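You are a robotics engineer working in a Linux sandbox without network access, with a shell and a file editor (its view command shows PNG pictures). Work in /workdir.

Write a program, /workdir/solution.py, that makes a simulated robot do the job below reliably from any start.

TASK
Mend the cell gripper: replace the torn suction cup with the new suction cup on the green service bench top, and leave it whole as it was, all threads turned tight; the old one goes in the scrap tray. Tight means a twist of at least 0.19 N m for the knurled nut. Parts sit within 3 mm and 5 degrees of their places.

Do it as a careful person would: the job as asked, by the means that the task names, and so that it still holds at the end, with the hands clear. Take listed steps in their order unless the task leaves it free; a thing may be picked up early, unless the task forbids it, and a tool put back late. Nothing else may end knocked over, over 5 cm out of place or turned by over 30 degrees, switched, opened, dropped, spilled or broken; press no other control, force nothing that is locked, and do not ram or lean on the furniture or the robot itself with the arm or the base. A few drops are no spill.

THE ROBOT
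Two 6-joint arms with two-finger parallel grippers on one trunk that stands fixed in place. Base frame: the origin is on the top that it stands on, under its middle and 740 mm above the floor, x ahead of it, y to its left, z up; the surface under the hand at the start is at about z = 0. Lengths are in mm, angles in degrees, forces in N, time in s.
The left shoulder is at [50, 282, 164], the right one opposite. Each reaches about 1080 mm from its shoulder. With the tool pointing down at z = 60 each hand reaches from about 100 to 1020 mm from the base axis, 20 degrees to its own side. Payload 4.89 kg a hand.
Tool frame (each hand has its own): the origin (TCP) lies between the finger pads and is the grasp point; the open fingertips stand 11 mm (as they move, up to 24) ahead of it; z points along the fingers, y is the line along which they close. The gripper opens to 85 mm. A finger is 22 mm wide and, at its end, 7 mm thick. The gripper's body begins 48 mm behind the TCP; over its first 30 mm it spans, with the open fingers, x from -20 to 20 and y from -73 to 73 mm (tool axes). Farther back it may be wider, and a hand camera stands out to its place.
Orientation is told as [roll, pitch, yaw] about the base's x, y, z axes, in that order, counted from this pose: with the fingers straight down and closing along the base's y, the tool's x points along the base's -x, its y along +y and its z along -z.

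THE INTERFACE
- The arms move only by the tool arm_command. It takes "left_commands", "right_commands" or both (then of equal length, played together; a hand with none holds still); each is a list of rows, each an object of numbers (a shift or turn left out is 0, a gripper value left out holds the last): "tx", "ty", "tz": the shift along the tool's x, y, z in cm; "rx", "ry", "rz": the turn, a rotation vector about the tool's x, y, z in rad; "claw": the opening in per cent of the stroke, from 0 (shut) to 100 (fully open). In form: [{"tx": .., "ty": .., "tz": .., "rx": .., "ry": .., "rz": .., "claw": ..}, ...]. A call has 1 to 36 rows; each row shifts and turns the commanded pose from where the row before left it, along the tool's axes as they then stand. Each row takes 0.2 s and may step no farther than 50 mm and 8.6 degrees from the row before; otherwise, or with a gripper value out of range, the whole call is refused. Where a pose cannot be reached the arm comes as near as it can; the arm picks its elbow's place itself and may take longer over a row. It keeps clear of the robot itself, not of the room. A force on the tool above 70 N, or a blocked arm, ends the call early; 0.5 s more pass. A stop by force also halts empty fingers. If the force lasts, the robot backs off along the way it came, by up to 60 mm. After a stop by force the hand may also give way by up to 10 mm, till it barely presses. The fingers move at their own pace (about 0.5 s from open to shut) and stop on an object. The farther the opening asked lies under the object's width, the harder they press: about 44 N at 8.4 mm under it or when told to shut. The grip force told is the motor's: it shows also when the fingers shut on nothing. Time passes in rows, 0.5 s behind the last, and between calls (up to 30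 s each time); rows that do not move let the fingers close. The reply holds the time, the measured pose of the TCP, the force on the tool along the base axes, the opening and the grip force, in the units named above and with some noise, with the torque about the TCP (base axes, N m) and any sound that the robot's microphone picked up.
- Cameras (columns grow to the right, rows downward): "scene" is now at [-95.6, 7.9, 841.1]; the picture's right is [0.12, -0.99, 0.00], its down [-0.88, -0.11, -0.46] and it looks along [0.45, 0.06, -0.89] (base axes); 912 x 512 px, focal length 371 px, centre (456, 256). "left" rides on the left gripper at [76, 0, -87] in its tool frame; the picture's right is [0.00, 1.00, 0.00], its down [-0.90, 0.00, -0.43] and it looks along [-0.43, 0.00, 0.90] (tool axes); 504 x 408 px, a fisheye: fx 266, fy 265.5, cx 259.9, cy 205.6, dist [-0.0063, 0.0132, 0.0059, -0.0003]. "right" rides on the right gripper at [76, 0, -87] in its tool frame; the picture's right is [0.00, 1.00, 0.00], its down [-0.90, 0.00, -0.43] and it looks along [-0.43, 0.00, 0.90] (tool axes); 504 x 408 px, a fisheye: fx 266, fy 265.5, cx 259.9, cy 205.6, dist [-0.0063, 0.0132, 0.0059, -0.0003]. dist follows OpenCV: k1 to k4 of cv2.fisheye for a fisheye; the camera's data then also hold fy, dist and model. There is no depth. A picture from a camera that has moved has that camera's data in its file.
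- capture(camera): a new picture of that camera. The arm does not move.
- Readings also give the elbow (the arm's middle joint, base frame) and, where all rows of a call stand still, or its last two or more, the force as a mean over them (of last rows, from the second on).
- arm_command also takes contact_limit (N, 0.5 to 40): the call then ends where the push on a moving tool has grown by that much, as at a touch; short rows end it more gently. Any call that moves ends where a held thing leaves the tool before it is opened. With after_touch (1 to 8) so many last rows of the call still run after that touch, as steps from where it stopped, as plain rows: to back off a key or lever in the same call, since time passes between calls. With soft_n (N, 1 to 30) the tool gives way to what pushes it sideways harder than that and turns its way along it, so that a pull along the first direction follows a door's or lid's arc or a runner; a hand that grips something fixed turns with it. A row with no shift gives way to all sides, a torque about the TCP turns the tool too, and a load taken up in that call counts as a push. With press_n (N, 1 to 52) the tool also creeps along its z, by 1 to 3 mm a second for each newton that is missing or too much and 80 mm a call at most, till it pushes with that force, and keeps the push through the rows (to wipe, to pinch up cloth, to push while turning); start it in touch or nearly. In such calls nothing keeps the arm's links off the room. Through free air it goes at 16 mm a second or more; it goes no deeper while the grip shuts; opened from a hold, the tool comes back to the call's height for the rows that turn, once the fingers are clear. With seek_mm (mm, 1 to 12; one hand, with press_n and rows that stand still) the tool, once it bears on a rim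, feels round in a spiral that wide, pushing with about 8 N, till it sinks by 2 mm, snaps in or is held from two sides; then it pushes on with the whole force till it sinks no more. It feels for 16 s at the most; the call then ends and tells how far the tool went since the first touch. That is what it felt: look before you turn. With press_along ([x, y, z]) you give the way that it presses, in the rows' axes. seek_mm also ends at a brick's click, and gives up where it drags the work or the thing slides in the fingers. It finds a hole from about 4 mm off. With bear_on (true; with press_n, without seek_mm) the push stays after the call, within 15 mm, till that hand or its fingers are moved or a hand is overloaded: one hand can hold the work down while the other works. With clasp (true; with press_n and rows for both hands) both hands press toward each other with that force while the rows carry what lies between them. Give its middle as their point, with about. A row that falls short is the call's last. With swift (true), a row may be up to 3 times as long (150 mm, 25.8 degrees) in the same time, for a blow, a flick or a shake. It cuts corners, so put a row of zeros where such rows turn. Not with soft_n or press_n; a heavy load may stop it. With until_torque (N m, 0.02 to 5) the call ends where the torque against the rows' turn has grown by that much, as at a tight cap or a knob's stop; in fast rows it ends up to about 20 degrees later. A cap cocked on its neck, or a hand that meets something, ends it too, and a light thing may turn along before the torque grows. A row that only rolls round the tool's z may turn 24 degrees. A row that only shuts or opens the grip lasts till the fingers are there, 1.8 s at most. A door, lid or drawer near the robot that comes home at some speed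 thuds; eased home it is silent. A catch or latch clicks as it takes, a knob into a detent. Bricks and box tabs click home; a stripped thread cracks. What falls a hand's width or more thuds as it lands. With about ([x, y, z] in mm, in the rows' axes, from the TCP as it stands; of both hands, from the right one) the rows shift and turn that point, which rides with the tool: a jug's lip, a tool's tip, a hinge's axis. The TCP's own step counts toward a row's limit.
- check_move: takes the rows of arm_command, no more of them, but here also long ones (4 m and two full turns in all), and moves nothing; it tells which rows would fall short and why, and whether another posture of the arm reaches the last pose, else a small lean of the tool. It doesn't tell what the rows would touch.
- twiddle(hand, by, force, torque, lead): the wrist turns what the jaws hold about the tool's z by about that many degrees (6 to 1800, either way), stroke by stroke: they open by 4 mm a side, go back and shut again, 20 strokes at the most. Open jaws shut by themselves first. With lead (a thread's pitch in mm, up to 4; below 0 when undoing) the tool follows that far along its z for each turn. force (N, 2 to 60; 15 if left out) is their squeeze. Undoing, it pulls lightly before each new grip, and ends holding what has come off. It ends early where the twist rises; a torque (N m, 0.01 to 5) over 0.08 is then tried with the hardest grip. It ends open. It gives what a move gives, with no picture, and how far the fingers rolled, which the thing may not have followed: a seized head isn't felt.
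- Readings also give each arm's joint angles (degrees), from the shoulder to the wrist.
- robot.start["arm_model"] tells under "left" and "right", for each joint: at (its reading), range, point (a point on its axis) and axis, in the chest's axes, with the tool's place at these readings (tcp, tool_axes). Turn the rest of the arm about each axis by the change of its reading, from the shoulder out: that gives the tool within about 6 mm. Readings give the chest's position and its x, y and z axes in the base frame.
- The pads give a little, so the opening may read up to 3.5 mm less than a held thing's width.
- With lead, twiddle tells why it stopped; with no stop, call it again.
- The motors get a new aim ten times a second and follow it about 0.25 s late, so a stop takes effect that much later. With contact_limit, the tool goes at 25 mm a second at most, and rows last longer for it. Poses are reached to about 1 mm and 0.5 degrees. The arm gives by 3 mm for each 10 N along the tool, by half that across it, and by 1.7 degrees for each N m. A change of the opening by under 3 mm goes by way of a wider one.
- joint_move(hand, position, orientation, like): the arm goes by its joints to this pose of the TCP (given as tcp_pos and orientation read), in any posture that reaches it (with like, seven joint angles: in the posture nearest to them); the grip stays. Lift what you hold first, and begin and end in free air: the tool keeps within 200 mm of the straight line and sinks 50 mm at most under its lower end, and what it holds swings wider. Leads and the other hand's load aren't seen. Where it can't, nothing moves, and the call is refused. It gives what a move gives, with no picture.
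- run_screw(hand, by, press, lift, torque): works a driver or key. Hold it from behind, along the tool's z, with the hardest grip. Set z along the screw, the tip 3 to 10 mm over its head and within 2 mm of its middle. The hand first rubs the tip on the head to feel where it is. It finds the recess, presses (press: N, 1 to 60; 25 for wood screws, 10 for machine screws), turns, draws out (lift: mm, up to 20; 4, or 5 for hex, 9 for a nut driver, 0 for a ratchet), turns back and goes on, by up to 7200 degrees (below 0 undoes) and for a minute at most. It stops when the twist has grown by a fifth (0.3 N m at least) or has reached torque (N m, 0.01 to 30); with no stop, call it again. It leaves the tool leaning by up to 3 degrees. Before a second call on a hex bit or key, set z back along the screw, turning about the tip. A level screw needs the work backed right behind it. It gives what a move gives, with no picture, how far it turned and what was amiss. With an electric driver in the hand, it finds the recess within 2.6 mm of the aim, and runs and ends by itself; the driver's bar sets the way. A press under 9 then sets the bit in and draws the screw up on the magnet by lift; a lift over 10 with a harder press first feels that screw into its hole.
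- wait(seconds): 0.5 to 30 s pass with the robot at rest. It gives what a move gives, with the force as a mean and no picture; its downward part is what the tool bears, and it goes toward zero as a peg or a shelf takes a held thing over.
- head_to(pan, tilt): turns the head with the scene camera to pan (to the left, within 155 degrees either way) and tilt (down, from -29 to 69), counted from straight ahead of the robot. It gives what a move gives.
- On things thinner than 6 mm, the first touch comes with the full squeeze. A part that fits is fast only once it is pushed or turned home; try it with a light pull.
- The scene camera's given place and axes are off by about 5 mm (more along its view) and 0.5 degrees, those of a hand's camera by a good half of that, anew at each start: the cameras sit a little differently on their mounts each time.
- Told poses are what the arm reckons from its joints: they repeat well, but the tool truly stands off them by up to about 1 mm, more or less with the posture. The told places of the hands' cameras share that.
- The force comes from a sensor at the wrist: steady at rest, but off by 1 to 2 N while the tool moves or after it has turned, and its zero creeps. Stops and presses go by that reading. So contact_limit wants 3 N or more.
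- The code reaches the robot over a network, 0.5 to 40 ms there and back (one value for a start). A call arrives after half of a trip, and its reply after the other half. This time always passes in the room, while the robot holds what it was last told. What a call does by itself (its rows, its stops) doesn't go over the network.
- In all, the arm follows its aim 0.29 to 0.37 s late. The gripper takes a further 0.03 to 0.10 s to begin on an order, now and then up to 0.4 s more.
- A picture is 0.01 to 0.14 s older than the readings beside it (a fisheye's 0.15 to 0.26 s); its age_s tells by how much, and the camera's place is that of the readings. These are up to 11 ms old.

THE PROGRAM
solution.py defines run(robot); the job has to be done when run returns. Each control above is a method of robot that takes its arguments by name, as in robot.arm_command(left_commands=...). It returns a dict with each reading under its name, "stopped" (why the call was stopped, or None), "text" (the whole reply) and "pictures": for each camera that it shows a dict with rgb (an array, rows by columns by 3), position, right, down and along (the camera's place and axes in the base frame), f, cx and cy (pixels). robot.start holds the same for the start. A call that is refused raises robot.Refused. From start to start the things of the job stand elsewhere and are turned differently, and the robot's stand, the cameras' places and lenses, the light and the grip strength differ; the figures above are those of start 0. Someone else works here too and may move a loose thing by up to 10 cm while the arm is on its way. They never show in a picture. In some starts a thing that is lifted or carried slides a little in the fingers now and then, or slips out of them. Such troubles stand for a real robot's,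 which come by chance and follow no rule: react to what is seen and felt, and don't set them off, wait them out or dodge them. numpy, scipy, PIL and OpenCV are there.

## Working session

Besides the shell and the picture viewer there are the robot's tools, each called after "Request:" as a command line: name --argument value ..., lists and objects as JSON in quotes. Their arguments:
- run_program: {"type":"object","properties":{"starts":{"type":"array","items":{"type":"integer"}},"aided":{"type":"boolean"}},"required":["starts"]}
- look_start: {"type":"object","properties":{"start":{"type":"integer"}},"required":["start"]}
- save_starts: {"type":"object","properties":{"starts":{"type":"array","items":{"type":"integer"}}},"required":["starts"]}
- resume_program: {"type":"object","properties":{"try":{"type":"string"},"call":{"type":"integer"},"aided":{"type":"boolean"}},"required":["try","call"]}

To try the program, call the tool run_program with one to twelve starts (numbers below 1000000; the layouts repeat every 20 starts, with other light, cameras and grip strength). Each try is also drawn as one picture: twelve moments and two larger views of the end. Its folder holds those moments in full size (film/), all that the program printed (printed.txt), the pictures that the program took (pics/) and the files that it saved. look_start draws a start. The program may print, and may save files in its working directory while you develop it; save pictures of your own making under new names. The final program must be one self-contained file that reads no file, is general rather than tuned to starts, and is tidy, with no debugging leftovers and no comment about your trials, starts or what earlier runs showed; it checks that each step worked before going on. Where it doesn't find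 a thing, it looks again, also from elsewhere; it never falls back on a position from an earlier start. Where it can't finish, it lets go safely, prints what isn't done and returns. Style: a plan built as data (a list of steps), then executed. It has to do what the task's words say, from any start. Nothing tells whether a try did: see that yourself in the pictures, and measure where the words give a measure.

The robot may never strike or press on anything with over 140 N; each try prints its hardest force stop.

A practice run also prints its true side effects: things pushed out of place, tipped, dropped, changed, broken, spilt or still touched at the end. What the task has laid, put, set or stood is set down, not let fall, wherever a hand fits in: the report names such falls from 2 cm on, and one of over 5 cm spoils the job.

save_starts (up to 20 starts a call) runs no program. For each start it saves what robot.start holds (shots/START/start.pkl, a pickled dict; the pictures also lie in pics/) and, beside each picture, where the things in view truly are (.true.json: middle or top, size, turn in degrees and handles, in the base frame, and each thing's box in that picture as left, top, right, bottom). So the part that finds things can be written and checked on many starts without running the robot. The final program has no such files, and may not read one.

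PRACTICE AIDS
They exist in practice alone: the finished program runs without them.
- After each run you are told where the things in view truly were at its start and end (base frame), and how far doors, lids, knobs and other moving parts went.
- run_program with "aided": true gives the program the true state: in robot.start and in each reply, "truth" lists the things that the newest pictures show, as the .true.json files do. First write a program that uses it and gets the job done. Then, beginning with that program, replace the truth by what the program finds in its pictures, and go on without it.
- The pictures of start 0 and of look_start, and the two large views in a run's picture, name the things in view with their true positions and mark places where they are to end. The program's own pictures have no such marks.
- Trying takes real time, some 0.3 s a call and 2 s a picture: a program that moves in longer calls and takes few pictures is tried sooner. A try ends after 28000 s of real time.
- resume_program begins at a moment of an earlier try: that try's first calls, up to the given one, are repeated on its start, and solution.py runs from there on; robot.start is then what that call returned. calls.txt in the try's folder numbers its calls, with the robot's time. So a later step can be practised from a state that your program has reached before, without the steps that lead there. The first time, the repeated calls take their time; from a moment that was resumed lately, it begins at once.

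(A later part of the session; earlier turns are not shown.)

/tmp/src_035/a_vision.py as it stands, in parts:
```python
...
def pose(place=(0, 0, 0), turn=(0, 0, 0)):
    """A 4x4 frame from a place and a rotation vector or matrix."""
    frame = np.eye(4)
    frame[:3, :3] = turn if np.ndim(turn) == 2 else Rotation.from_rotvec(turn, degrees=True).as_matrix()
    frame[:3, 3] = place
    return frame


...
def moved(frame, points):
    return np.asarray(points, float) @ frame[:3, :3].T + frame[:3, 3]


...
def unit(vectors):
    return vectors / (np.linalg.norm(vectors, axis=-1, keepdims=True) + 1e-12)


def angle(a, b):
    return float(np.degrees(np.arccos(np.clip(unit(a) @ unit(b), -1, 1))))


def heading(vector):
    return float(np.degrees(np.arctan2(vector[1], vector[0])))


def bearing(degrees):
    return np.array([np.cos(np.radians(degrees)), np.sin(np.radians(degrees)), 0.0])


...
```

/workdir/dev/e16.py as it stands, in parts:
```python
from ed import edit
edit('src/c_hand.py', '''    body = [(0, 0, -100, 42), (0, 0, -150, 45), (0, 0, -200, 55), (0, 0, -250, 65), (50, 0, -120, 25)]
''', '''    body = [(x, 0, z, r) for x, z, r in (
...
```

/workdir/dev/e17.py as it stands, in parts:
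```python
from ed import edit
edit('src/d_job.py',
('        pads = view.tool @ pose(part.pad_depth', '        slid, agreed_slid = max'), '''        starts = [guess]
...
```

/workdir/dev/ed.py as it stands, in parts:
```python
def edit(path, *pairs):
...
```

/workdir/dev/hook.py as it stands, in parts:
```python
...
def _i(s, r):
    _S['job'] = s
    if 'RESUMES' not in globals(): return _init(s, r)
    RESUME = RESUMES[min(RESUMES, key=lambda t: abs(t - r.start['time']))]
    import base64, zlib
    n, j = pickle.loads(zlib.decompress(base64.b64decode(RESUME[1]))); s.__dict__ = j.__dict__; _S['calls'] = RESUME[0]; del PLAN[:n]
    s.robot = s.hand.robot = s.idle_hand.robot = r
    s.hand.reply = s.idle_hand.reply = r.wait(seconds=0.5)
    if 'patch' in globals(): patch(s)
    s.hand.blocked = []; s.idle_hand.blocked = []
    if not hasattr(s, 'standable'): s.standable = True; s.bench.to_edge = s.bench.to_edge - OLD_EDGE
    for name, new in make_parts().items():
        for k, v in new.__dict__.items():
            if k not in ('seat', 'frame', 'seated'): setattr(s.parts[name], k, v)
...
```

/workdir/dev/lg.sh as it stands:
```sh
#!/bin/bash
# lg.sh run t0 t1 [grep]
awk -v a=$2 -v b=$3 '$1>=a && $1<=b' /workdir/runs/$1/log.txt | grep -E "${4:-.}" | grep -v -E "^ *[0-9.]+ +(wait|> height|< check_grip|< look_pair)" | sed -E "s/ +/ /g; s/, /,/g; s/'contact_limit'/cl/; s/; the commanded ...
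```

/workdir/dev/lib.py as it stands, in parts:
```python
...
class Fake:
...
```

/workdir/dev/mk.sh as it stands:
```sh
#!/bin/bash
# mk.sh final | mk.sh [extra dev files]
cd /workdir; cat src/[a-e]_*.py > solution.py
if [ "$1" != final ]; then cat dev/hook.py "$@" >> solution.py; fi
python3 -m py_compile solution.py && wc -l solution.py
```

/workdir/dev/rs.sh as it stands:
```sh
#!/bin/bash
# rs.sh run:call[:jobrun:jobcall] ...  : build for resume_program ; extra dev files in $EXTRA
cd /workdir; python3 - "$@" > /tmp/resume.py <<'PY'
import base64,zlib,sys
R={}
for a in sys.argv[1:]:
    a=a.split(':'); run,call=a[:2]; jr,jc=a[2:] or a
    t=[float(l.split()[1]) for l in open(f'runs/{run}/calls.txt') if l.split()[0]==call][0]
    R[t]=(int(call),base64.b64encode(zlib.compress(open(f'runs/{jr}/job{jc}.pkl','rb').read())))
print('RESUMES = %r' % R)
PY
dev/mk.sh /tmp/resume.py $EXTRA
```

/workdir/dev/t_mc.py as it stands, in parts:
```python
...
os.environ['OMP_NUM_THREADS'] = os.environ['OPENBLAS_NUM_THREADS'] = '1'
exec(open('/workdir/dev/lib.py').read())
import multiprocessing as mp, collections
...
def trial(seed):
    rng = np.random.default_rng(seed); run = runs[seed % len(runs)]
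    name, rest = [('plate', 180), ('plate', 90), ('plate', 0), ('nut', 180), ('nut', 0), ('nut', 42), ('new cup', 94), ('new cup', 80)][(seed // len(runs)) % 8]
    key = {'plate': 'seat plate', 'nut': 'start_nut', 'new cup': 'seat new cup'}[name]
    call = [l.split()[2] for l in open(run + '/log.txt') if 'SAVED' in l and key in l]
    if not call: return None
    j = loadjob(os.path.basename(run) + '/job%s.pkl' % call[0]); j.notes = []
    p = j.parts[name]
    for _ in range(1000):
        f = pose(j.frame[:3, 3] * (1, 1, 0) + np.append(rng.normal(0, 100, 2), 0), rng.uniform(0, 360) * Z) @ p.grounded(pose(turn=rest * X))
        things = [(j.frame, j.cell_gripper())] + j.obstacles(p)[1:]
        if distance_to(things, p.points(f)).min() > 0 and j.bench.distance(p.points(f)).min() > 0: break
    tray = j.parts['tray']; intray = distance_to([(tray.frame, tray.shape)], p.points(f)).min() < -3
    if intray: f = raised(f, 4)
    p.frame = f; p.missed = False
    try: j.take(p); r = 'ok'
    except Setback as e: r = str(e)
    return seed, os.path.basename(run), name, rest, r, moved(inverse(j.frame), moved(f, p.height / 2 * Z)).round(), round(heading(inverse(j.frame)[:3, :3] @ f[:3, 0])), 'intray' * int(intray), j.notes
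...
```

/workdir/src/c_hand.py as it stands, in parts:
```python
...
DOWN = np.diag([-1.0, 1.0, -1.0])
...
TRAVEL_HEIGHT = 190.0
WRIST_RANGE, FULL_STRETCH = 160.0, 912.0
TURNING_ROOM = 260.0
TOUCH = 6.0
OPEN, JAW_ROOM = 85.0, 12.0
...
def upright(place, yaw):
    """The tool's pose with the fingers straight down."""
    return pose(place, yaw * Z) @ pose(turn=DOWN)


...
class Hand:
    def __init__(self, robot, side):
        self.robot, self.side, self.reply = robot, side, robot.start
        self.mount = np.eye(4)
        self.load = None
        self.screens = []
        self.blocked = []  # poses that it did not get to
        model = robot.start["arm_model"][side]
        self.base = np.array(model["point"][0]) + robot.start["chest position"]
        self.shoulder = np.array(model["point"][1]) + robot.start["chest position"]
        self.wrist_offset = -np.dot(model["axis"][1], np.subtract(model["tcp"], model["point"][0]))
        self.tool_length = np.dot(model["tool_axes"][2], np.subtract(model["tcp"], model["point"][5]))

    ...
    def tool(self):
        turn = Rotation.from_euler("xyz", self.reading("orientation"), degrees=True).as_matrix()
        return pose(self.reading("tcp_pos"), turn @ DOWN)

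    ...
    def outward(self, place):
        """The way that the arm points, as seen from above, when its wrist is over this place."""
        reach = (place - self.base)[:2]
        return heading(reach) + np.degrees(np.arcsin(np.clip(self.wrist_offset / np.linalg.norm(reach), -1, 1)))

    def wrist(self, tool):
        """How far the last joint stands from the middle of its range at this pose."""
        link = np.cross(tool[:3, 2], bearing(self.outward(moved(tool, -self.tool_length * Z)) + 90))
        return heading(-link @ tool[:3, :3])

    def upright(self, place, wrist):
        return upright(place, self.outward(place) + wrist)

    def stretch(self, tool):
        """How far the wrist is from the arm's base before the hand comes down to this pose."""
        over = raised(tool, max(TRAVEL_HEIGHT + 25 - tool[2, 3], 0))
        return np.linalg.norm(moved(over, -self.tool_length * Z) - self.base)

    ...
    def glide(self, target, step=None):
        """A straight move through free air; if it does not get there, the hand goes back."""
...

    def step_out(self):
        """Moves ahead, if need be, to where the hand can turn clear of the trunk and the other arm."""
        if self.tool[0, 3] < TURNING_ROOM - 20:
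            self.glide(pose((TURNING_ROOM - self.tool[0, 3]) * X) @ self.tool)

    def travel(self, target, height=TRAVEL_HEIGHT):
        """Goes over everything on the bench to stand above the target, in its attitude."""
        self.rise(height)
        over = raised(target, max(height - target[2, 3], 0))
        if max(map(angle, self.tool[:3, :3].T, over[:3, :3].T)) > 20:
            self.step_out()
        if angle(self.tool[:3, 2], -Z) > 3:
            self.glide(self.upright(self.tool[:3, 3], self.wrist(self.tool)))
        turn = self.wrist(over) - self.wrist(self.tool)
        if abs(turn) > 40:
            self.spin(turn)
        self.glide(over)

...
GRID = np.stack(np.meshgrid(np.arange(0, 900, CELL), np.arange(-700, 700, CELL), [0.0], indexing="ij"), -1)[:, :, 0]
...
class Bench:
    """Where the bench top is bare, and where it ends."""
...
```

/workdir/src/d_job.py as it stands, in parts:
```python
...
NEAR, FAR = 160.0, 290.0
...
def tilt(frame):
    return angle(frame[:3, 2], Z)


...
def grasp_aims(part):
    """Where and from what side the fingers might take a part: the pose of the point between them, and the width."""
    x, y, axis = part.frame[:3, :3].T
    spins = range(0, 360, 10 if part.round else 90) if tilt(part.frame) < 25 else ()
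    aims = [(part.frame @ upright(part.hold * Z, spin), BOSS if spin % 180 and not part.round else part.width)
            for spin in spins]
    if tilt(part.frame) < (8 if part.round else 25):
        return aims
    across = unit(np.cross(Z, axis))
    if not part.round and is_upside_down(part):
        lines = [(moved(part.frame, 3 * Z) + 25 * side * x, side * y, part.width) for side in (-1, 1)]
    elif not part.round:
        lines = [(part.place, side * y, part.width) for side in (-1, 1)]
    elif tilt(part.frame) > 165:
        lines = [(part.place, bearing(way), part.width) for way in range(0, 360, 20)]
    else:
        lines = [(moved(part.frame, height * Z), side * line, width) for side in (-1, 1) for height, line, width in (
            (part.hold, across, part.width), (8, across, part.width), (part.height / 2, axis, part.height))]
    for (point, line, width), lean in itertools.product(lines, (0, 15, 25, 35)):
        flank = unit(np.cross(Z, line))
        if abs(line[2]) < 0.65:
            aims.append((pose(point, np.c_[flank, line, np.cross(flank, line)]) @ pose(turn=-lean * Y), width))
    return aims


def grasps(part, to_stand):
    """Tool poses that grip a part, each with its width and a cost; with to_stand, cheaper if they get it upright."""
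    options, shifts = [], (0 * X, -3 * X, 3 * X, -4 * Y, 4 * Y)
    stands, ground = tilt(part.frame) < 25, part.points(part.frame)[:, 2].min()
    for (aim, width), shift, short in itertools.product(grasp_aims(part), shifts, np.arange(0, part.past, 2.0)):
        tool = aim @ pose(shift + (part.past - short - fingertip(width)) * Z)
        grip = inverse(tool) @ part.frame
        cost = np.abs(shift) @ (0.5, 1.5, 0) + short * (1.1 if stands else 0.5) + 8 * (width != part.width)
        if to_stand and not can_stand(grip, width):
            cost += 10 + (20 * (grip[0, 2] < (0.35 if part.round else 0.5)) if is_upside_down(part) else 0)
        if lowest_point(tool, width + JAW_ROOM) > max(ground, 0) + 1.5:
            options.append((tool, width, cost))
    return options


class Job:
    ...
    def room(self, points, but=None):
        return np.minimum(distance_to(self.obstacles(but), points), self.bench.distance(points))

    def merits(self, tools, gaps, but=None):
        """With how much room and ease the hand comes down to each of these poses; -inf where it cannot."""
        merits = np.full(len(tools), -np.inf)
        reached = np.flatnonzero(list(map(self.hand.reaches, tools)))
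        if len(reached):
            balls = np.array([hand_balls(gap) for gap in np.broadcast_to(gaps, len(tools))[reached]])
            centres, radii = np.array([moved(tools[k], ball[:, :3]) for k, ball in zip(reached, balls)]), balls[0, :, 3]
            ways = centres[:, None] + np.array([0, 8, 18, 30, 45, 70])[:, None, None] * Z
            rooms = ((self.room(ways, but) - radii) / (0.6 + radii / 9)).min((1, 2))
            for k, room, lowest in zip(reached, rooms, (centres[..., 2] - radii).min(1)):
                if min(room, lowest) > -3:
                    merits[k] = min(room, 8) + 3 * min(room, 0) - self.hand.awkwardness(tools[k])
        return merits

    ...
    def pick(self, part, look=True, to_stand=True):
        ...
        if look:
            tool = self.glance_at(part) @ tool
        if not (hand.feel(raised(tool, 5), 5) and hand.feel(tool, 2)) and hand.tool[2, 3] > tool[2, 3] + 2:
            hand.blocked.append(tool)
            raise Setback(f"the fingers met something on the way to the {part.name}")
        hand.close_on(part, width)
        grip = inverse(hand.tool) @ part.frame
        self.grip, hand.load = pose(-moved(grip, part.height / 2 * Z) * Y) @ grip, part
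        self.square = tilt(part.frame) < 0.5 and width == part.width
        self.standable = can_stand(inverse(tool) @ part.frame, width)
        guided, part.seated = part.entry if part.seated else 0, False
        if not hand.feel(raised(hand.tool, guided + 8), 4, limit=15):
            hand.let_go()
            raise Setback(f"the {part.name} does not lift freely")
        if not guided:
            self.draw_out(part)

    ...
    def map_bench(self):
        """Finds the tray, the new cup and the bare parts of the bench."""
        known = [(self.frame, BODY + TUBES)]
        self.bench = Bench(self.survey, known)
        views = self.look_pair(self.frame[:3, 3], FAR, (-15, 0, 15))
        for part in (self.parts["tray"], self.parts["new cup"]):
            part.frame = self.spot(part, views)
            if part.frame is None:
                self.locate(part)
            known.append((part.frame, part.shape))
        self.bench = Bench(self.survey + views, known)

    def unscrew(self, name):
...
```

Request:
run_program --starts '[300,301,302,303,304,305,306,307,312,315,316,318]' --aided true

```text
start 300: the program ran to its end; ended at 796 s after 751 calls; force stops 0; side effects: none; picture: runs/036_start300/film.png
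truly, at the start (base frame, mm): suction cup middle [368.0, 59.0, 90.0], turned -90.0 degrees; suction cup middle [368.0, 80.0, 90.0], turned -90.0 degrees; suction cup middle [263.0, -11.0, 26.0], turned -177.0 degrees; suction cup middle [368.0, -37.0, 90.0], turned -90.0 degrees; retaining plate middle [368.0, 21.0, 98.0], turned -90.0 degrees; knurled nut middle [368.0, 21.0, 115.0], turned -90.0 degrees; torn suction cup middle [368.0, -17.0, 90.0], turned -90.0 degrees; grip scrap top [379.0, -137.0, 4.0], turned -99.0 degrees; scrap tray middle [379.0, -137.0, 18.0], turned -99.0 degrees
truly, at the end (base frame, mm): suction cup middle [368.0, 59.0, 90.0], turned -90.0 degrees; suction cup middle [368.0, 79.0, 90.0], turned -90.0 degrees; suction cup middle [263.0, -11.0, 26.0], turned -177.0 degrees; suction cup middle [368.0, -38.0, 90.0], turned -90.0 degrees; retaining plate middle [368.0, 21.0, 98.0], turned -90.0 degrees; torn suction cup middle [368.0, -17.0, 90.0], turned -90.0 degrees; grip scrap top [379.0, -137.0, 4.0], turned -99.0 degrees; scrap tray middle [379.0, -137.0, 18.0], turned -99.0 degrees
set the nut aside: the nut slipped out of the fingers
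set the nut aside: the nut is nowhere to be seen
set the nut aside: the nut is nowhere to be seen
set the nut aside: the nut is nowhere to be seen
set the nut aside: the nut is nowhere to be seen
set the nut aside: the nut is nowhere to be seen
set the nut aside: the nut is nowhere to be seen
set the nut aside: the nut is nowhere to be seen
set the nut aside: the nut is nowhere to be seen
set the nut aside: the nut is nowhere to be seen
Not done: set the nut aside; set the retaining plate aside; put the torn cup in the scrap tray; seat the new cup; put the retaining plate back; set the nut on its stud; turn the nut tight; check the finished work

start 301: the program ran to its end; ended at 782 s after 586 calls; force stops 0; side effects: none; picture: runs/036_start301/film.png
truly, at the start (base frame, mm): suction cup middle [318.0, 9.0, 90.0], turned -90.0 degrees; suction cup middle [318.0, 30.0, 90.0], turned -90.0 degrees; suction cup middle [419.0, 74.0, 26.0], turned 137.0 degrees; suction cup middle [318.0, -87.0, 90.0], turned -90.0 degrees; retaining plate middle [318.0, -29.0, 98.0], turned -90.0 degrees; knurled nut middle [318.0, -29.0, 115.0], turned -90.0 degrees; torn suction cup middle [318.0, -67.0, 90.0], turned -90.0 degrees; grip scrap top [358.0, -178.0, 4.0], turned 106.0 degrees; scrap tray middle [358.0, -178.0, 18.0], turned 106.0 degrees
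truly, at the end (base frame, mm): suction cup middle [318.0, 9.0, 90.0], turned -90.0 degrees; suction cup middle [318.0, 29.0, 90.0], turned -90.0 degrees; suction cup middle [318.0, -68.0, 90.0], turned 142.0 degrees; suction cup middle [318.0, -88.0, 90.0], turned -90.0 degrees; retaining plate middle [318.0, -30.0, 98.0], turned -90.0 degrees; knurled nut middle [318.0, -29.0, 115.0], turned 90.0 degrees; torn suction cup middle [360.0, -178.0, 30.0], turned -105.0 degrees; grip scrap top [358.0, -178.0, 4.0], turned 106.0 degrees; scrap tray middle [358.0, -178.0, 18.0], turned 106.0 degrees
set the nut aside: the nut slipped out of the fingers
set the retaining plate aside: the plate slipped out of the fingers
seat the new cup: the new cup slipped out of the fingers
set the nut on its stud: the nut slipped out of the fingers
The cell gripper is mended.

start 302: the program ran to its end; ended at 755 s after 572 calls; force stops 0; side effects: none; picture: runs/036_start302/film.png
truly, at the start (base frame, mm): suction cup middle [268.0, 9.0, 90.0], turned -90.0 degrees; suction cup middle [268.0, 30.0, 90.0], turned -90.0 degrees; suction cup middle [306.0, 134.0, 26.0], turned 30.0 degrees; suction cup middle [268.0, -87.0, 90.0], turned -90.0 degrees; retaining plate middle [268.0, -29.0, 98.0], turned -90.0 degrees; knurled nut middle [268.0, -29.0, 115.0], turned -90.0 degrees; torn suction cup middle [268.0, -67.0, 90.0], turned -90.0 degrees; grip scrap top [267.0, -185.0, 4.0], turned 17.0 degrees; scrap tray middle [267.0, -185.0, 18.0], turned 17.0 degrees
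truly, at the end (base frame, mm): suction cup middle [268.0, 9.0, 90.0], turned -90.0 degrees; suction cup middle [268.0, 30.0, 90.0], turned -88.0 degrees; suction cup middle [268.0, -67.0, 90.0], turned -65.0 degrees; suction cup middle [268.0, -88.0, 90.0], turned -90.0 degrees; retaining plate middle [268.0, -29.0, 98.0], turned -90.0 degrees; knurled nut middle [268.0, -29.0, 115.0], turned 14.0 degrees; torn suction cup middle [268.0, -186.0, 30.0], turned -119.0 degrees; grip scrap top [267.0, -185.0, 4.0], turned 17.0 degrees; scrap tray middle [267.0, -185.0, 18.0], turned 17.0 degrees
set the retaining plate aside: the plate slipped out of the fingers
seat the new cup: the new cup slipped out of the fingers
set the nut on its stud: the nut slipped out of the fingers
set the nut on its stud: the nut is no longer where it was seen
The cell gripper is mended.

start 303: the program ran to its end; ended at 787 s after 579 calls; force stops 0; side effects: grip cup worn was dropped, not set down; picture: runs/036_start303/film.png
truly, at the start (base frame, mm): suction cup middle [318.0, 59.0, 90.0], turned -90.0 degrees; suction cup middle [318.0, 80.0, 90.0], turned -90.0 degrees; suction cup middle [448.0, 38.0, 26.0], turned 108.0 degrees; suction cup middle [318.0, -37.0, 90.0], turned -90.0 degrees; retaining plate middle [318.0, 21.0, 98.0], turned -90.0 degrees; knurled nut middle [318.0, 21.0, 115.0], turned -90.0 degrees; torn suction cup middle [318.0, -17.0, 90.0], turned -90.0 degrees; grip scrap top [318.0, -169.0, 4.0], turned -90.0 degrees; scrap tray middle [318.0, -169.0, 18.0], turned -90.0 degrees
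truly, at the end (base frame, mm): suction cup middle [318.0, 59.0, 90.0], turned -90.0 degrees; suction cup middle [318.0, 80.0, 90.0], turned -90.0 degrees; suction cup middle [318.0, -16.0, 90.0], turned 71.0 degrees; suction cup middle [318.0, -37.0, 90.0], turned -91.0 degrees; retaining plate middle [318.0, 21.0, 98.0], turned -90.0 degrees; knurled nut middle [318.0, 21.0, 115.0], turned -116.0 degrees; torn suction cup middle [319.0, -170.0, 30.0], turned -100.0 degrees; grip scrap top [318.0, -169.0, 4.0], turned -90.0 degrees; scrap tray middle [318.0, -169.0, 18.0], turned -90.0 degrees
set the nut aside: the nut slipped out of the fingers
set the retaining plate aside: the plate slipped out of the fingers
put the torn cup in the scrap tray: the torn cup slipped out of the fingers
seat the new cup: the new cup slipped out of the fingers
The cell gripper is mended.

start 304: the program ran to its end; ended at 581 s after 443 calls; force stops 0; side effects: none; picture: runs/036_start304/film.png
truly, at the start (base frame, mm): suction cup middle [368.0, 59.0, 90.0], turned -90.0 degrees; suction cup middle [368.0, 80.0, 90.0], turned -90.0 degrees; suction cup middle [282.0, 74.0, 26.0], turned 27.0 degrees; suction cup middle [368.0, -37.0, 90.0], turned -90.0 degrees; retaining plate middle [368.0, 21.0, 98.0], turned -90.0 degrees; knurled nut middle [368.0, 21.0, 115.0], turned -90.0 degrees; torn suction cup middle [368.0, -17.0, 90.0], turned -90.0 degrees; grip scrap top [326.0, -102.0, 4.0], turned 180.0 degrees; scrap tray middle [326.0, -102.0, 18.0], turned 180.0 degrees
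truly, at the end (base frame, mm): suction cup middle [368.0, 59.0, 90.0], turned -90.0 degrees; suction cup middle [368.0, 79.0, 90.0], turned -90.0 degrees; suction cup middle [368.0, -17.0, 90.0], turned -3.0 degrees; suction cup middle [368.0, -38.0, 90.0], turned -90.0 degrees; retaining plate middle [368.0, 21.0, 98.0], turned -90.0 degrees; knurled nut middle [368.0, 21.0, 115.0], turned -137.0 degrees; torn suction cup middle [327.0, -103.0, 30.0], turned -71.0 degrees; grip scrap top [326.0, -102.0, 4.0], turned 180.0 degrees; scrap tray middle [326.0, -102.0, 18.0], turned 180.0 degrees
set the retaining plate aside: the plate slipped out of the fingers
set the nut on its stud: the nut slipped out of the fingers
The cell gripper is mended.

start 305: the program ran to its end; ended at 610 s after 454 calls; force stops 0; side effects: none; picture: runs/036_start305/film.png
truly, at the start (base frame, mm): suction cup middle [368.0, 59.0, 90.0], turned -90.0 degrees; suction cup middle [368.0, 80.0, 90.0], turned -90.0 degrees; suction cup middle [218.0, 79.0, 26.0], turned -66.0 degrees; suction cup middle [368.0, -37.0, 90.0], turned -90.0 degrees; retaining plate middle [368.0, 21.0, 98.0], turned -90.0 degrees; knurled nut middle [368.0, 21.0, 115.0], turned -90.0 degrees; torn suction cup middle [368.0, -17.0, 90.0], turned -90.0 degrees; grip scrap top [317.0, -115.0, 4.0], turned 153.0 degrees; battery cell middle [354.0, 511.0, 37.0], turned 107.0 degrees; battery cell middle [354.0, 543.0, 37.0], turned 40.0 degrees; battery cell middle [290.0, 511.0, 37.0], turned 65.0 degrees; scrap tray middle [317.0, -115.0, 18.0], turned 153.0 degrees
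truly, at the end (base frame, mm): suction cup middle [368.0, 59.0, 90.0], turned -90.0 degrees; suction cup middle [368.0, 79.0, 90.0], turned -90.0 degrees; suction cup middle [368.0, -16.0, 90.0], turned -85.0 degrees; suction cup middle [368.0, -38.0, 90.0], turned -90.0 degrees; retaining plate middle [368.0, 21.0, 98.0], turned -90.0 degrees; knurled nut middle [368.0, 21.0, 115.0], turned 177.0 degrees; torn suction cup middle [318.0, -115.0, 30.0], turned -96.0 degrees; grip scrap top [317.0, -115.0, 4.0], turned 153.0 degrees; scrap tray middle [317.0, -115.0, 18.0], turned 153.0 degrees
set the nut aside: the nut slipped out of the fingers
set the retaining plate aside: the plate slipped out of the fingers
The cell gripper is mended.

start 306: the program ran to its end; ended at 672 s after 508 calls; force stops 1, the hardest at 70 N; side effects: none; picture: runs/036_start306/film.png
truly, at the start (base frame, mm): suction cup middle [318.0, 59.0, 90.0], turned -90.0 degrees; suction cup middle [318.0, 80.0, 90.0], turned -90.0 degrees; suction cup middle [254.0, 25.0, 26.0], turned -126.0 degrees; suction cup middle [318.0, -37.0, 90.0], turned -90.0 degrees; retaining plate middle [318.0, 21.0, 98.0], turned -90.0 degrees; knurled nut middle [318.0, 21.0, 115.0], turned -90.0 degrees; torn suction cup middle [318.0, -17.0, 90.0], turned -90.0 degrees; grip scrap top [308.0, -126.0, 4.0], turned -14.0 degrees
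truly, at the end (base frame, mm): suction cup middle [318.0, 59.0, 90.0], turned -90.0 degrees; suction cup middle [318.0, 80.0, 90.0], turned -90.0 degrees; suction cup middle [318.0, -17.0, 90.0], turned 169.0 degrees; suction cup middle [318.0, -37.0, 90.0], turned -90.0 degrees; retaining plate middle [318.0, 21.0, 98.0], turned -90.0 degrees; knurled nut middle [318.0, 21.0, 115.0], turned -147.0 degrees; torn suction cup middle [309.0, -124.0, 30.0], turned -143.0 degrees; grip scrap top [308.0, -126.0, 4.0], turned -14.0 degrees; scrap tray middle [308.0, -126.0, 18.0], turned -14.0 degrees
set the nut aside: the nut slipped out of the fingers
set the retaining plate aside: the plate slipped out of the fingers
seat the new cup: the new cup slipped out of the fingers
put the retaining plate back: the plate slipped out of the fingers
The cell gripper is mended.

start 307: the program ran to its end; ended at 607 s after 460 calls; force stops 0; side effects: none; picture: runs/036_start307/film.png
truly, at the start (base frame, mm): suction cup middle [268.0, 59.0, 90.0], turned -90.0 degrees; suction cup middle [268.0, 80.0, 90.0], turned -90.0 degrees; suction cup middle [184.0, 142.0, 26.0], turned -42.0 degrees; suction cup middle [268.0, -37.0, 90.0], turned -90.0 degrees; retaining plate middle [268.0, 21.0, 98.0], turned -90.0 degrees; knurled nut middle [268.0, 21.0, 115.0], turned -90.0 degrees; torn suction cup middle [268.0, -17.0, 90.0], turned -90.0 degrees; grip scrap top [268.0, -169.0, 4.0], turned -90.0 degrees; scrap tray middle [268.0, -169.0, 18.0], turned -90.0 degrees
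truly, at the end (base frame, mm): suction cup middle [268.0, 59.0, 90.0], turned -90.0 degrees; suction cup middle [268.0, 80.0, 90.0], turned -88.0 degrees; suction cup middle [268.0, -17.0, 90.0], turned -51.0 degrees; suction cup middle [268.0, -38.0, 90.0], turned -90.0 degrees; retaining plate middle [268.0, 21.0, 98.0], turned -90.0 degrees; knurled nut middle [268.0, 21.0, 115.0], turned -60.0 degrees; torn suction cup middle [268.0, -171.0, 30.0], turned -100.0 degrees; grip scrap top [268.0, -169.0, 4.0], turned -90.0 degrees; scrap tray middle [268.0, -169.0, 18.0], turned -90.0 degrees
set the nut aside: the nut slipped out of the fingers
set the retaining plate aside: the plate slipped out of the fingers
The cell gripper is mended.

start 312: the program ran to its end; ended at 651 s after 503 calls; force stops 0; side effects: none; picture: runs/036_start312/film.png
truly, at the start (base frame, mm): suction cup middle [268.0, 9.0, 90.0], turned -90.0 degrees; suction cup middle [268.0, 30.0, 90.0], turned -90.0 degrees; suction cup middle [369.0, 40.0, 26.0], turned 92.0 degrees; suction cup middle [268.0, -87.0, 90.0], turned -90.0 degrees; retaining plate middle [268.0, -29.0, 98.0], turned -90.0 degrees; knurled nut middle [268.0, -29.0, 115.0], turned -90.0 degrees; torn suction cup middle [268.0, -67.0, 90.0], turned -90.0 degrees; grip scrap top [268.0, -219.0, 4.0], turned -90.0 degrees; scrap tray middle [268.0, -219.0, 18.0], turned -90.0 degrees
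truly, at the end (base frame, mm): suction cup middle [268.0, 9.0, 90.0], turned -90.0 degrees; suction cup middle [268.0, 29.0, 90.0], turned -90.0 degrees; suction cup middle [268.0, -67.0, 90.0], turned 127.0 degrees; suction cup middle [268.0, -88.0, 90.0], turned -90.0 degrees; retaining plate middle [268.0, -29.0, 98.0], turned -90.0 degrees; knurled nut middle [268.0, -29.0, 115.0], turned -87.0 degrees; torn suction cup middle [281.0, -220.0, 30.0], turned -100.0 degrees; grip scrap top [268.0, -219.0, 4.0], turned -90.0 degrees; scrap tray middle [268.0, -219.0, 18.0], turned -90.0 degrees
set the retaining plate aside: the plate slipped out of the fingers
seat the new cup: the new cup slipped out of the fingers
set the nut on its stud: the nut slipped out of the fingers
The cell gripper is mended.

start 315: the program ran to its end; ended at 784 s after 600 calls; force stops 0; side effects: grip cup worn was dropped, not set down; picture: runs/036_start315/film.png
truly, at the start (base frame, mm): suction cup middle [268.0, 59.0, 90.0], turned -90.0 degrees; suction cup middle [268.0, 80.0, 90.0], turned -90.0 degrees; suction cup middle [165.0, -38.0, 26.0], turned -149.0 degrees; suction cup middle [268.0, -37.0, 90.0], turned -90.0 degrees; retaining plate middle [268.0, 21.0, 98.0], turned -90.0 degrees; knurled nut middle [268.0, 21.0, 115.0], turned -90.0 degrees; torn suction cup middle [268.0, -17.0, 90.0], turned -90.0 degrees; grip scrap top [253.0, -129.0, 4.0], turned 4.0 degrees
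truly, at the end (base frame, mm): suction cup middle [268.0, 59.0, 90.0], turned -90.0 degrees; suction cup middle [268.0, 80.0, 90.0], turned -90.0 degrees; suction cup middle [165.0, -38.0, 26.0], turned -149.0 degrees; suction cup middle [268.0, -38.0, 90.0], turned -90.0 degrees; retaining plate middle [432.0, 91.0, 10.0], turned -90.0 degrees; knurled nut middle [407.0, -52.0, 8.0], turned -45.0 degrees; torn suction cup middle [262.0, -60.0, 26.0], turned -105.0 degrees; grip scrap top [253.0, -129.0, 4.0], turned 4.0 degrees; scrap tray middle [253.0, -129.0, 18.0], turned 4.0 degrees
put the torn cup in the scrap tray: the torn cup slipped out of the fingers
put the torn cup in the scrap tray: the hand met something on its way down
put the torn cup in the scrap tray: the fingers met something on the way to the torn cup
put the torn cup in the scrap tray: the hand met something on its way down
put the torn cup in the scrap tray: the hand met something on its way down
put the torn cup in the scrap tray: the hand met something on its way down
put the torn cup in the scrap tray: there is no room for the hand
put the torn cup in the scrap tray: the torn cup is no longer where it was seen
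put the torn cup in the scrap tray: the fingers met something on the way to the torn cup
put the torn cup in the scrap tray: the hand met something on its way down
Not done: put the torn cup in the scrap tray; seat the new cup; put the retaining plate back; set the nut on its stud; turn the nut tight; check the finished work

start 316: the program ran to its end; ended at 595 s after 422 calls; force stops 0; side effects: none; picture: runs/036_start316/film.png
truly, at the start (base frame, mm): suction cup middle [418.0, -41.0, 90.0], turned -90.0 degrees; suction cup middle [418.0, -20.0, 90.0], turned -90.0 degrees; suction cup middle [479.0, -10.0, 26.0], turned 81.0 degrees; suction cup middle [418.0, -137.0, 90.0], turned -90.0 degrees; retaining plate middle [418.0, -79.0, 98.0], turned -90.0 degrees; knurled nut middle [418.0, -79.0, 115.0], turned -90.0 degrees; torn suction cup middle [418.0, -117.0, 90.0], turned -90.0 degrees; grip scrap top [418.0, -269.0, 4.0], turned -90.0 degrees; scrap tray middle [418.0, -269.0, 18.0], turned -90.0 degrees
truly, at the end (base frame, mm): suction cup middle [418.0, -41.0, 90.0], turned -90.0 degrees; suction cup middle [418.0, -21.0, 90.0], turned -90.0 degrees; suction cup middle [418.0, -118.0, 90.0], turned 102.0 degrees; suction cup middle [418.0, -138.0, 90.0], turned -90.0 degrees; retaining plate middle [419.0, -79.0, 98.0], turned -90.0 degrees; knurled nut middle [251.0, -160.0, 8.0], turned -49.0 degrees; torn suction cup middle [420.0, -270.0, 30.0], turned -101.0 degrees; grip scrap top [418.0, -269.0, 4.0], turned -90.0 degrees; scrap tray middle [418.0, -269.0, 18.0], turned -90.0 degrees
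set the nut aside: the nut slipped out of the fingers
set the retaining plate aside: the plate slipped out of the fingers
put the retaining plate back: the plate is no longer where it was seen
set the nut on its stud: the arm did not get to its aim
set the nut on its stud: the arm did not get to its aim
set the nut on its stud: the arm did not get to its aim
set the nut on its stud: the arm did not get to its aim
set the nut on its stud: the arm did not get to its aim
set the nut on its stud: the arm did not get to its aim
set the nut on its stud: the arm did not get to its aim
set the nut on its stud: the arm did not get to its aim
set the nut on its stud: the arm did not get to its aim
set the nut on its stud: the arm did not get to its aim
draw the hand clear: the arm did not get to its aim
draw the hand clear: the arm did not get to its aim
draw the hand clear: the arm did not get to its aim
draw the hand clear: the arm did not get to its aim
draw the hand clear: the arm did not get to its aim
draw the hand clear: the arm did not get to its aim
draw the hand clear: the arm did not get to its aim
draw the hand clear: the arm did not get to its aim
draw the hand clear: the arm did not get to its aim
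draw the hand clear: the arm did not get to its aim
Not done: set the nut on its stud; turn the nut tight; check the finished work

start 318: the program ran to its end; ended at 916 s after 724 calls; force stops 0; side effects: none; picture: runs/036_start318/film.png
truly, at the start (base frame, mm): suction cup middle [368.0, 9.0, 90.0], turned -90.0 degrees; suction cup middle [368.0, 30.0, 90.0], turned -90.0 degrees; suction cup middle [236.0, 108.0, 26.0], turned 47.0 degrees; suction cup middle [368.0, -87.0, 90.0], turned -90.0 degrees; retaining plate middle [368.0, -29.0, 98.0], turned -90.0 degrees; knurled nut middle [368.0, -29.0, 115.0], turned -90.0 degrees; torn suction cup middle [368.0, -67.0, 90.0], turned -90.0 degrees; grip scrap top [368.0, -219.0, 4.0], turned -90.0 degrees; scrap tray middle [368.0, -219.0, 18.0], turned -90.0 degrees
truly, at the end (base frame, mm): suction cup middle [368.0, 9.0, 90.0], turned -90.0 degrees; suction cup middle [368.0, 29.0, 90.0], turned -90.0 degrees; suction cup middle [368.0, -67.0, 90.0], turned 23.0 degrees; suction cup middle [368.0, -88.0, 90.0], turned -90.0 degrees; retaining plate middle [368.0, -29.0, 98.0], turned -90.0 degrees; knurled nut middle [368.0, -29.0, 115.0], turned 122.0 degrees; torn suction cup middle [370.0, -220.0, 30.0], turned -100.0 degrees; grip scrap top [369.0, -220.0, 4.0], turned -90.0 degrees; scrap tray middle [369.0, -220.0, 18.0], turned -90.0 degrees
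set the nut aside: the nut slipped out of the fingers
set the retaining plate aside: the plate slipped out of the fingers
seat the new cup: the new cup slipped out of the fingers
set the nut on its stud: the nut is no longer where it was seen
The cell gripper is mended.
```

```bash
cd /workdir; echo "== 316"; t=$(grep -m1 "did not get" runs/036_start316/log.txt | awk '{print int($1)}'); W=250 dev/lg.sh 036_start316 $((t-22)) $((t+4)) | grep -v "fit [12]\|PIC" | tail -22; echo "== 306"; grep -B6 -A3 "70" runs/036_start306/log.txt | grep -B6 -A3 "force on the tool above\|above 70\|went over\|overload" | cut -c1-250 | head -14; grep -n "stopped" runs/036_start306/log.txt | grep -v "as much as was asked" | cut -c1-330
```

```text
== 316
 513.1 a 3 [255.4,-178.3,50.3] [1.0,64.7,-77.6] [0.4,-0.2,-0.4] [0.05,0.02,0.03] 38.1 0.1 
 513.1 !! look_pair Setback('the arm did not get to its aim')
 513.1 !! locate Setback('the arm did not get to its aim')
 513.1 !! pick Setback('the arm did not get to its aim')
 513.1 !! start_nut Setback('the arm did not get to its aim')
 513.1 SAVED 355 start_nut nut
 513.1 > start_nut . nut
 513.1 > pick . nut
 513.1 > locate . nut
 513.1 > look_pair . [ 252. -160. 10.] 160 .
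 514.5 a 4 [254.6,-177.0,178.5] [1.0,64.3,-77.6] [0.2,0.1,0.1] [0.0,0.02,0.02] 38.1 0.0 ['left hand out of reach,approached as far as the arm can: row 4 (row 4: joint 3 at its end (1 is at the shoulder); short by 12.0 mm and 0.0 degrees)']
 515.4 a 1 [254.7,-175.9,181.0] [1.0,64.4,-77.6] [0.0,-0.2,-0.8] [0.11,0.01,-0.02] 38.1 0.1 ['left hand out of reach,approached as far as the arm can: row 1 (row 1: joint 3 at its end (1 is at the shoulder); short by 9.0 mm and 0.0 degrees)']
 516.9 a 3 [255.3,-178.1,50.4] [1.0,64.8,-77.6] [-0.2,-0.2,-0.1] [0.03,-0.01,-0.04] 38.1 0.1 
 516.9 !! look_pair Setback('the arm did not get to its aim')
 516.9 !! locate Setback('the arm did not get to its aim')
 516.9 !! pick Setback('the arm did not get to its aim')
 516.9 !! start_nut Setback('the arm did not get to its aim')
 516.9 SAVED 358 start_nut nut
 516.9 > start_nut . nut
 516.9 > pick . nut
 516.9 > locate . nut
 516.9 > look_pair . [ 252. -160. 10.] 160 .
== 306
435: 307.0     arm_ l 3 {'press_n': 8, 'seek_mm': 3} [317.7, -17.6, 120.0] [0.0, 0.2, -89.5] [0.3, 0.5, 0.8] [-0.07, 0.0, 0.0] 12.5 43.1 ['the left tool went since the first touch: [-0.2, 0.5, -15.1]', 'stopped in row 3 (left hand): it sank and bears again, or is held from two sides; the commanded pose is now the measured one']
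495: 350.9       arm_ l 11  [589.8, 17.1, 142.9] [-0.2, -0.1, -31.8] [-0.4, 0.4, -0.5] [-0.07, -0.04, 0.01] 0.0 33.0 ['stopped in row 8 (left hand): the held thing left the tool; the commanded pose is now the measured one']
506: 354.6        arm_ l 7  [580.3, 21.6, 190.0] [1.6, -1.7, -62.6] [-2.0, 2.2, -1.0] [-0.19, 0.04, 0.17] 85.2 0.0 ['stopped in row 4 (left hand): the force on the tool passed its limit at 70 N (the readings are from after the stop); the commanded pose is now the measured one']
```

```bash
cd /workdir && echo "== 300"; W=200 dev/lg.sh 036_start300 125 165 "DROP|PIC|heard|spot" | head -12;  grep PIC runs/036_start300/log.txt | grep -o "knur[^;]*" | uniq -c | tail -3; echo "== 315"; W=220 dev/lg.sh 036_start315 190 420 "!!|stopped|< spot" | grep -v "!! scrap" | head -24; grep PIC runs/036_start315/log.txt | grep -o "torn[^;]*" | uniq -c | tail -8
```

```text
== 300
 130.8 !! DROP nut [331.6,34.7,190.1]
 141.2 PIC v008 suct [263,-11,26] t0 y-177.0; reta [368,21,98] t0 y-90.0; knur [24,23,10] t39 y-45.0; torn [368,-17,90] t0 y-90.0; scra [379,-137,18] t0 y-99.0
 143.3 PIC v009 suct [263,-11,26] t0 y-177.0; reta [368,21,98] t0 y-90.0; knur [24,23,10] t39 y-45.0; torn [368,-17,90] t0 y-90.0; scra [379,-137,18] t0 y-99.0
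 143.3 > spot . nut [2]
 149.7 PIC v010 suct [263,-11,26] t0 y-177.0; reta [368,21,98] t0 y-90.0; knur [24,23,10] t39 y-45.0; torn [368,-17,90] t0 y-90.0; scra [379,-137,18] t0 y-99.0
 151.8 PIC v011 suct [263,-11,26] t0 y-177.0; reta [368,21,98] t0 y-90.0; knur [24,23,10] t39 y-45.0; torn [368,-17,90] t0 y-90.0; scra [379,-137,18] t0 y-99.0
 151.8 > spot . nut [2]
 156.8 PIC v012 suct [263,-11,26] t0 y-177.0; reta [368,21,98] t0 y-90.0; knur [24,23,10] t39 y-45.0; torn [368,-17,90] t0 y-90.0; scra [379,-137,18] t0 y-99.0
 158.9 PIC v013 suct [263,-11,26] t0 y-177.0; reta [368,21,98] t0 y-90.0; knur [24,23,10] t39 y-45.0; torn [368,-17,90] t0 y-90.0; scra [379,-137,18] t0 y-99.0
 158.9 > spot . nut [2]
 163.4 PIC v014 suct [263,-11,26] t0 y-177.0; reta [368,21,98] t0 y-90.0; knur [24,23,10] t39 y-45.0; torn [368,-17,90] t0 y-90.0; scra [379,-137,18] t0 y-99.0
      7 knur [368, 21, 115] t0 y-90.0
    168 knur [24, 23, 10] t39 y-45.0
== 315
 194.0 < spot <[ 254.6 -129.2 -0. ] tilt 0.0 yaw 3.6>
 209.1 !! DROP torn cup [261.4,-73.4,189.7]
 214.8 !! carry Setback('the torn cup slipped out of the fingers')
 221.5 < spot <[ 254.5 -129.3 -0.1] tilt 0.0 yaw 3.6>
 228.1 < spot <[262.9 -60. -0. ] tilt 0.0 yaw 0.2>
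 239.9 a 4 {cl: 10} [259.0,-58.7,105.7] [0.1,-0.1,70.0] [-0.3,0.3,0.9] [-0.03,0.0,-0.01] 24.8 0.0 ["stopped in row 4 : touch
 239.9 !! pick Setback('the hand met something on its way down')
 247.8 < spot <[ 254.3 -129.4 0. ] tilt 0.0 yaw 3.6>
 254.4 < spot <[263.2 -59.6 -0. ] tilt 0.0 yaw 0.0>
 269.7 a 7 {cl: 6.0} [263.4,-63.2,106.0] [0.1,0.3,90.3] [-0.6,-0.1,1.2] [0.02,0.0,0.03] 24.3 0.0 ["stopped in row 2 : touch
 269.7 !! pick Setback('the fingers met something on the way to the torn cup')
 278.3 < spot <[ 254.6 -129.5 -0. ] tilt 0.0 yaw 3.5>
 284.7 < spot <[262.5 -60.1 -0. ] tilt 0.0 yaw 0.4>
 298.8 a 4 {cl: 10} [258.8,-58.8,106.1] [-0.1,0.0,-110.0] [-0.7,0.5,1.3] [-0.09,0.0,0.0] 24.8 0.1 ["stopped in row 4 : touch
 298.8 !! pick Setback('the hand met something on its way down')
 306.6 < spot <[ 254.6 -129.3 -0. ] tilt 0.0 yaw 3.6>
 351.5 < spot <[ 557. -437. 6.4] tilt 82.2 yaw -7.4>
 376.7 < spot <[262.8 -60.2 -0. ] tilt 0.0 yaw -3.6>
 384.9 < spot <[262.9 -60.2 -0.1] tilt 0.0 yaw 1.7>
 398.0 a 4 {cl: 10} [259.9,-58.8,106.0] [0.0,0.1,72.0] [-0.6,-0.2,0.6] [0.03,-0.08,-0.01] 24.8 0.0 ["stopped in row 4 : touch
 398.0 !! pick Setback('the hand met something on its way down')
 406.0 < spot <[ 254.5 -129.4 -0. ] tilt 0.0 yaw 3.6>
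 412.4 < spot <[262.8 -60.2 -0. ] tilt 0.0 yaw 1.6>
     11 torn [268, -17, 90] t0 y-90.0
    101 torn [262, -60, 26] t1 y-105.0
```

```bash
cd /workdir && cat > /tmp/e.py <<'EOF'
import sys; sys.path.insert(0, '/workdir/dev')
from ed import edit
edit('src/c_hand.py',
'WRIST_RANGE, FULL_STRETCH = 160.0, 912.0\nTURNING_ROOM = 260.0\n', 'WRIST_RANGE, FULL_STRETCH = 160.0, 815.0\nTURNING_ROOM = 125.0\n',
'''        self.blocked = []  # poses that it did not get to
''', '''        self.blocked = []      # poses that it did not get to
        self.clearings = None  # places over which it has room to turn
''',
'''        self.tool_length = np.dot(''', '''        self.link_length = np.dot(model["axis"][5], np.subtract(model["tcp"], model["point"][5]))
        self.tool_length = np.dot(''',
('    def wrist(self, tool):', '    def upright(self, place, wrist)'),
'''    def link(self, tool):
        """The way that the wrist's link runs from the forearm to the tool's axis at this pose."""
        return unit(np.cross(tool[:3, 2], bearing(self.outward(moved(tool, -self.tool_length * Z)) + 90)))

    def wrist(self, tool):
        """How far the last joint stands from the middle of its range at this pose."""
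        return heading(-self.link(tool) @ tool[:3, :3])

''',
'"""How far the wrist is from the arm\'s base before', '"""How far the forearm\'s end is from the arm\'s base before',
'moved(over, -self.tool_length * Z) - self.base)', 'moved(over, -self.tool_length * Z) - self.link_length * self.link(tool) - self.base)',
('    def step_out(self):', '    def travel('),
'''    def step_out(self):
        """Shifts to the nearest clearing, away from the walls, the trunk and the other arm."""
        if self.clearings is not None:
            shifts = (self.clearings - self.tool[:3, 3]) * (1, 1, 0)
            shift = shifts[np.linalg.norm(shifts, axis=1).argmin()]
            if np.linalg.norm(shift) > 10:
                self.glide(pose(shift) @ self.tool)

''')
edit('src/d_job.py',
'''        self.bench = Bench(self.survey, known)
''', '''        self.chart(self.survey, known)
''',
'''        self.bench = Bench(self.survey + views, known)
''', '''        self.chart(self.survey + views, known)
''',
'''    def merits(self''', '''    def chart(self, views, known):
        self.bench = Bench(views, known)
        roomy = self.room(GRID + FAR * Z) > TURNING_ROOM
        self.hand.clearings = np.vstack([GRID[roomy], self.frame[:3, 3]])

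    def merits(self''',
('''    if tilt(part.frame) < (8 if part.round else 25):''', '''    across = unit'''), '',
'''    elif tilt(part.frame) > 165:
''', '''    elif not 8 < tilt(part.frame) < 165:
''',
''' + 8 * (width != part.width)
''', ''' + 8 * (width != part.width)
        cost += 12 * (stands and angle(grip[:3, 2], -Z) > 5)
''',
'''self.square = tilt(part.frame) < 0.5 and width == part.width''', '''self.square = max(tilt(part.frame), angle(tool[:3, 2], -Z)) < 0.5 and width == part.width''')
edit('dev/hook.py', "    s.hand.blocked = []; s.idle_hand.blocked = []\n", """    s.hand.blocked = []; s.idle_hand.blocked = []; s.hand.link_length = 100.
    s.hand.clearings = np.vstack([GRID[s.room(GRID + FAR * Z) > TURNING_ROOM], s.frame[:3, 3]])
""")
edit('dev/t_mc.py', "j.notes = []\n", "j.notes = []; j.hand.link_length = 100.; j.hand.clearings = np.vstack([GRID[j.room(GRID + FAR * Z) > TURNING_ROOM], j.frame[:3, 3]])\n")
EOF
python3 /tmp/e.py && dev/mk.sh && sed -n '/^def grasp_aims/,/^class Job/p' src/d_job.py && cat > /tmp/t.py <<'EOF'
exec(open('/workdir/dev/lib.py').read())
h=Hand(Fake(16),'left'); print(h.link_length)
t=pose([254.7,-175.9,181.0],Rotation.from_euler('xyz',[1.0,64.4,-77.6],degrees=True).as_matrix()@DOWN)
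TRAVEL_HEIGHT=0; print(h.stretch(t)); TRAVEL_HEIGHT=190; print(h.stretch(upright((418,-269,50),0)), h.stretch(upright((468,-269,290),0)))
EOF
python3 /tmp/t.py; grep SAVED runs/036_start306/log.txt runs/036_start315/log.txt runs/036_start316/log.txt | grep "seat plate\|scrap\|start_nut" | awk '{print $1,$2,$4,$5,$6}' | awk 'c[$1$4]++<2'
```

```text
1524 solution.py
def grasp_aims(part):
    """Where and from what side the fingers might take a part: the pose of the point between them, and the width."""
    x, y, axis = part.frame[:3, :3].T
    spins = range(0, 360, 10 if part.round else 90) if tilt(part.frame) < 25 else ()
    aims = [(part.frame @ upright(part.hold * Z, spin), BOSS if spin % 180 and not part.round else part.width)
            for spin in spins]
    across = unit(np.cross(Z, axis))
    if not part.round and is_upside_down(part):
        lines = [(moved(part.frame, 3 * Z) + 25 * side * x, side * y, part.width) for side in (-1, 1)]
    elif not part.round:
        lines = [(part.place, side * y, part.width) for side in (-1, 1)]
    elif not 8 < tilt(part.frame) < 165:
        lines = [(part.place, bearing(way), part.width) for way in range(0, 360, 20)]
    else:
        lines = [(moved(part.frame, height * Z), side * line, width) for side in (-1, 1) for height, line, width in (
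            (part.hold, across, part.width), (8, across, part.width), (part.height / 2, axis, part.height))]
    for (point, line, width), lean in itertools.product(lines, (0, 15, 25, 35)):
        flank = unit(np.cross(Z, line))
        if abs(line[2]) < 0.65:
            aims.append((pose(point, np.c_[flank, line, np.cross(flank, line)]) @ pose(turn=-lean * Y), width))
    return aims


def grasps(part, to_stand):
    """Tool poses that grip a part, each with its width and a cost; with to_stand, cheaper if they get it upright."""
    options, shifts = [], (0 * X, -3 * X, 3 * X, -4 * Y, 4 * Y)
    stands, ground = tilt(part.frame) < 25, part.points(part.frame)[:, 2].min()
    for (aim, width), shift, short in itertools.product(grasp_aims(part), shifts, np.arange(0, part.past, 2.0)):
        tool = aim @ pose(shift + (part.past - short - fingertip(width)) * Z)
        grip = inverse(tool) @ part.frame
        cost = np.abs(shift) @ (0.5, 1.5, 0) + short * (1.1 if stands else 0.5) + 8 * (width != part.width)
        cost += 12 * (stands and angle(grip[:3, 2], -Z) > 5)
        if to_stand and not can_stand(grip, width):
            cost += 10 + (20 * (grip[0, 2] < (0.35 if part.round else 0.5)) if is_upside_down(part) else 0)
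        if lowest_point(tool, width + JAW_ROOM) > max(ground, 0) + 1.5:
            options.append((tool, width, cost))
    return options


class Job:
100.01028999999996
827.9613129269569
738.9793212106109 793.1288556320097
runs/036_start306/log.txt: 184.2 129 scrap torn
runs/036_start306/log.txt: 318.6 235 seat plate
runs/036_start306/log.txt: 350.9 256 seat plate
runs/036_start306/log.txt: 464.5 330 start_nut nut
runs/036_start315/log.txt: 185.7 113 scrap torn
runs/036_start315/log.txt: 214.8 137 scrap torn
runs/036_start316/log.txt: 229.8 159 scrap torn
runs/036_start316/log.txt: 330.8 237 seat plate
runs/036_start316/log.txt: 348.7 252 seat plate
runs/036_start316/log.txt: 413.3 302 start_nut nut
runs/036_start316/log.txt: 513.1 355 start_nut nut
```

```bash
cd /workdir && dev/rs.sh 036_start306:256 036_start315:137 036_start316:302
```

```text
1525 solution.py
```

Request:
resume_program --try "036_start306" --call 256 --aided true

```text
start 306: the program ran to its end; ended at 692 s after 260 calls; force stops 1, the hardest at 70 N; side effects: none; picture: runs/037_start306/film.png
truly, at the start (base frame, mm): suction cup middle [318.0, 59.0, 90.0], turned -90.0 degrees; suction cup middle [318.0, 80.0, 90.0], turned -90.0 degrees; suction cup middle [254.0, 25.0, 26.0], turned -126.0 degrees; suction cup middle [318.0, -37.0, 90.0], turned -90.0 degrees; retaining plate middle [318.0, 21.0, 98.0], turned -90.0 degrees; knurled nut middle [318.0, 21.0, 115.0], turned -90.0 degrees; torn suction cup middle [318.0, -17.0, 90.0], turned -90.0 degrees; grip scrap top [308.0, -126.0, 4.0], turned -14.0 degrees
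truly, at the end (base frame, mm): suction cup middle [318.0, 59.0, 90.0], turned -90.0 degrees; suction cup middle [318.0, 80.0, 90.0], turned -90.0 degrees; suction cup middle [318.0, -17.0, 90.0], turned 169.0 degrees; suction cup middle [318.0, -37.0, 90.0], turned -90.0 degrees; retaining plate middle [318.0, 21.0, 98.0], turned -90.0 degrees; knurled nut middle [318.0, 21.0, 115.0], turned -160.0 degrees; torn suction cup middle [309.0, -124.0, 30.0], turned -143.0 degrees; grip scrap top [308.0, -126.0, 4.0], turned -14.0 degrees; scrap tray middle [308.0, -126.0, 18.0], turned -14.0 degrees
put the retaining plate back: the arm did not get to its aim
The cell gripper is mended.
```

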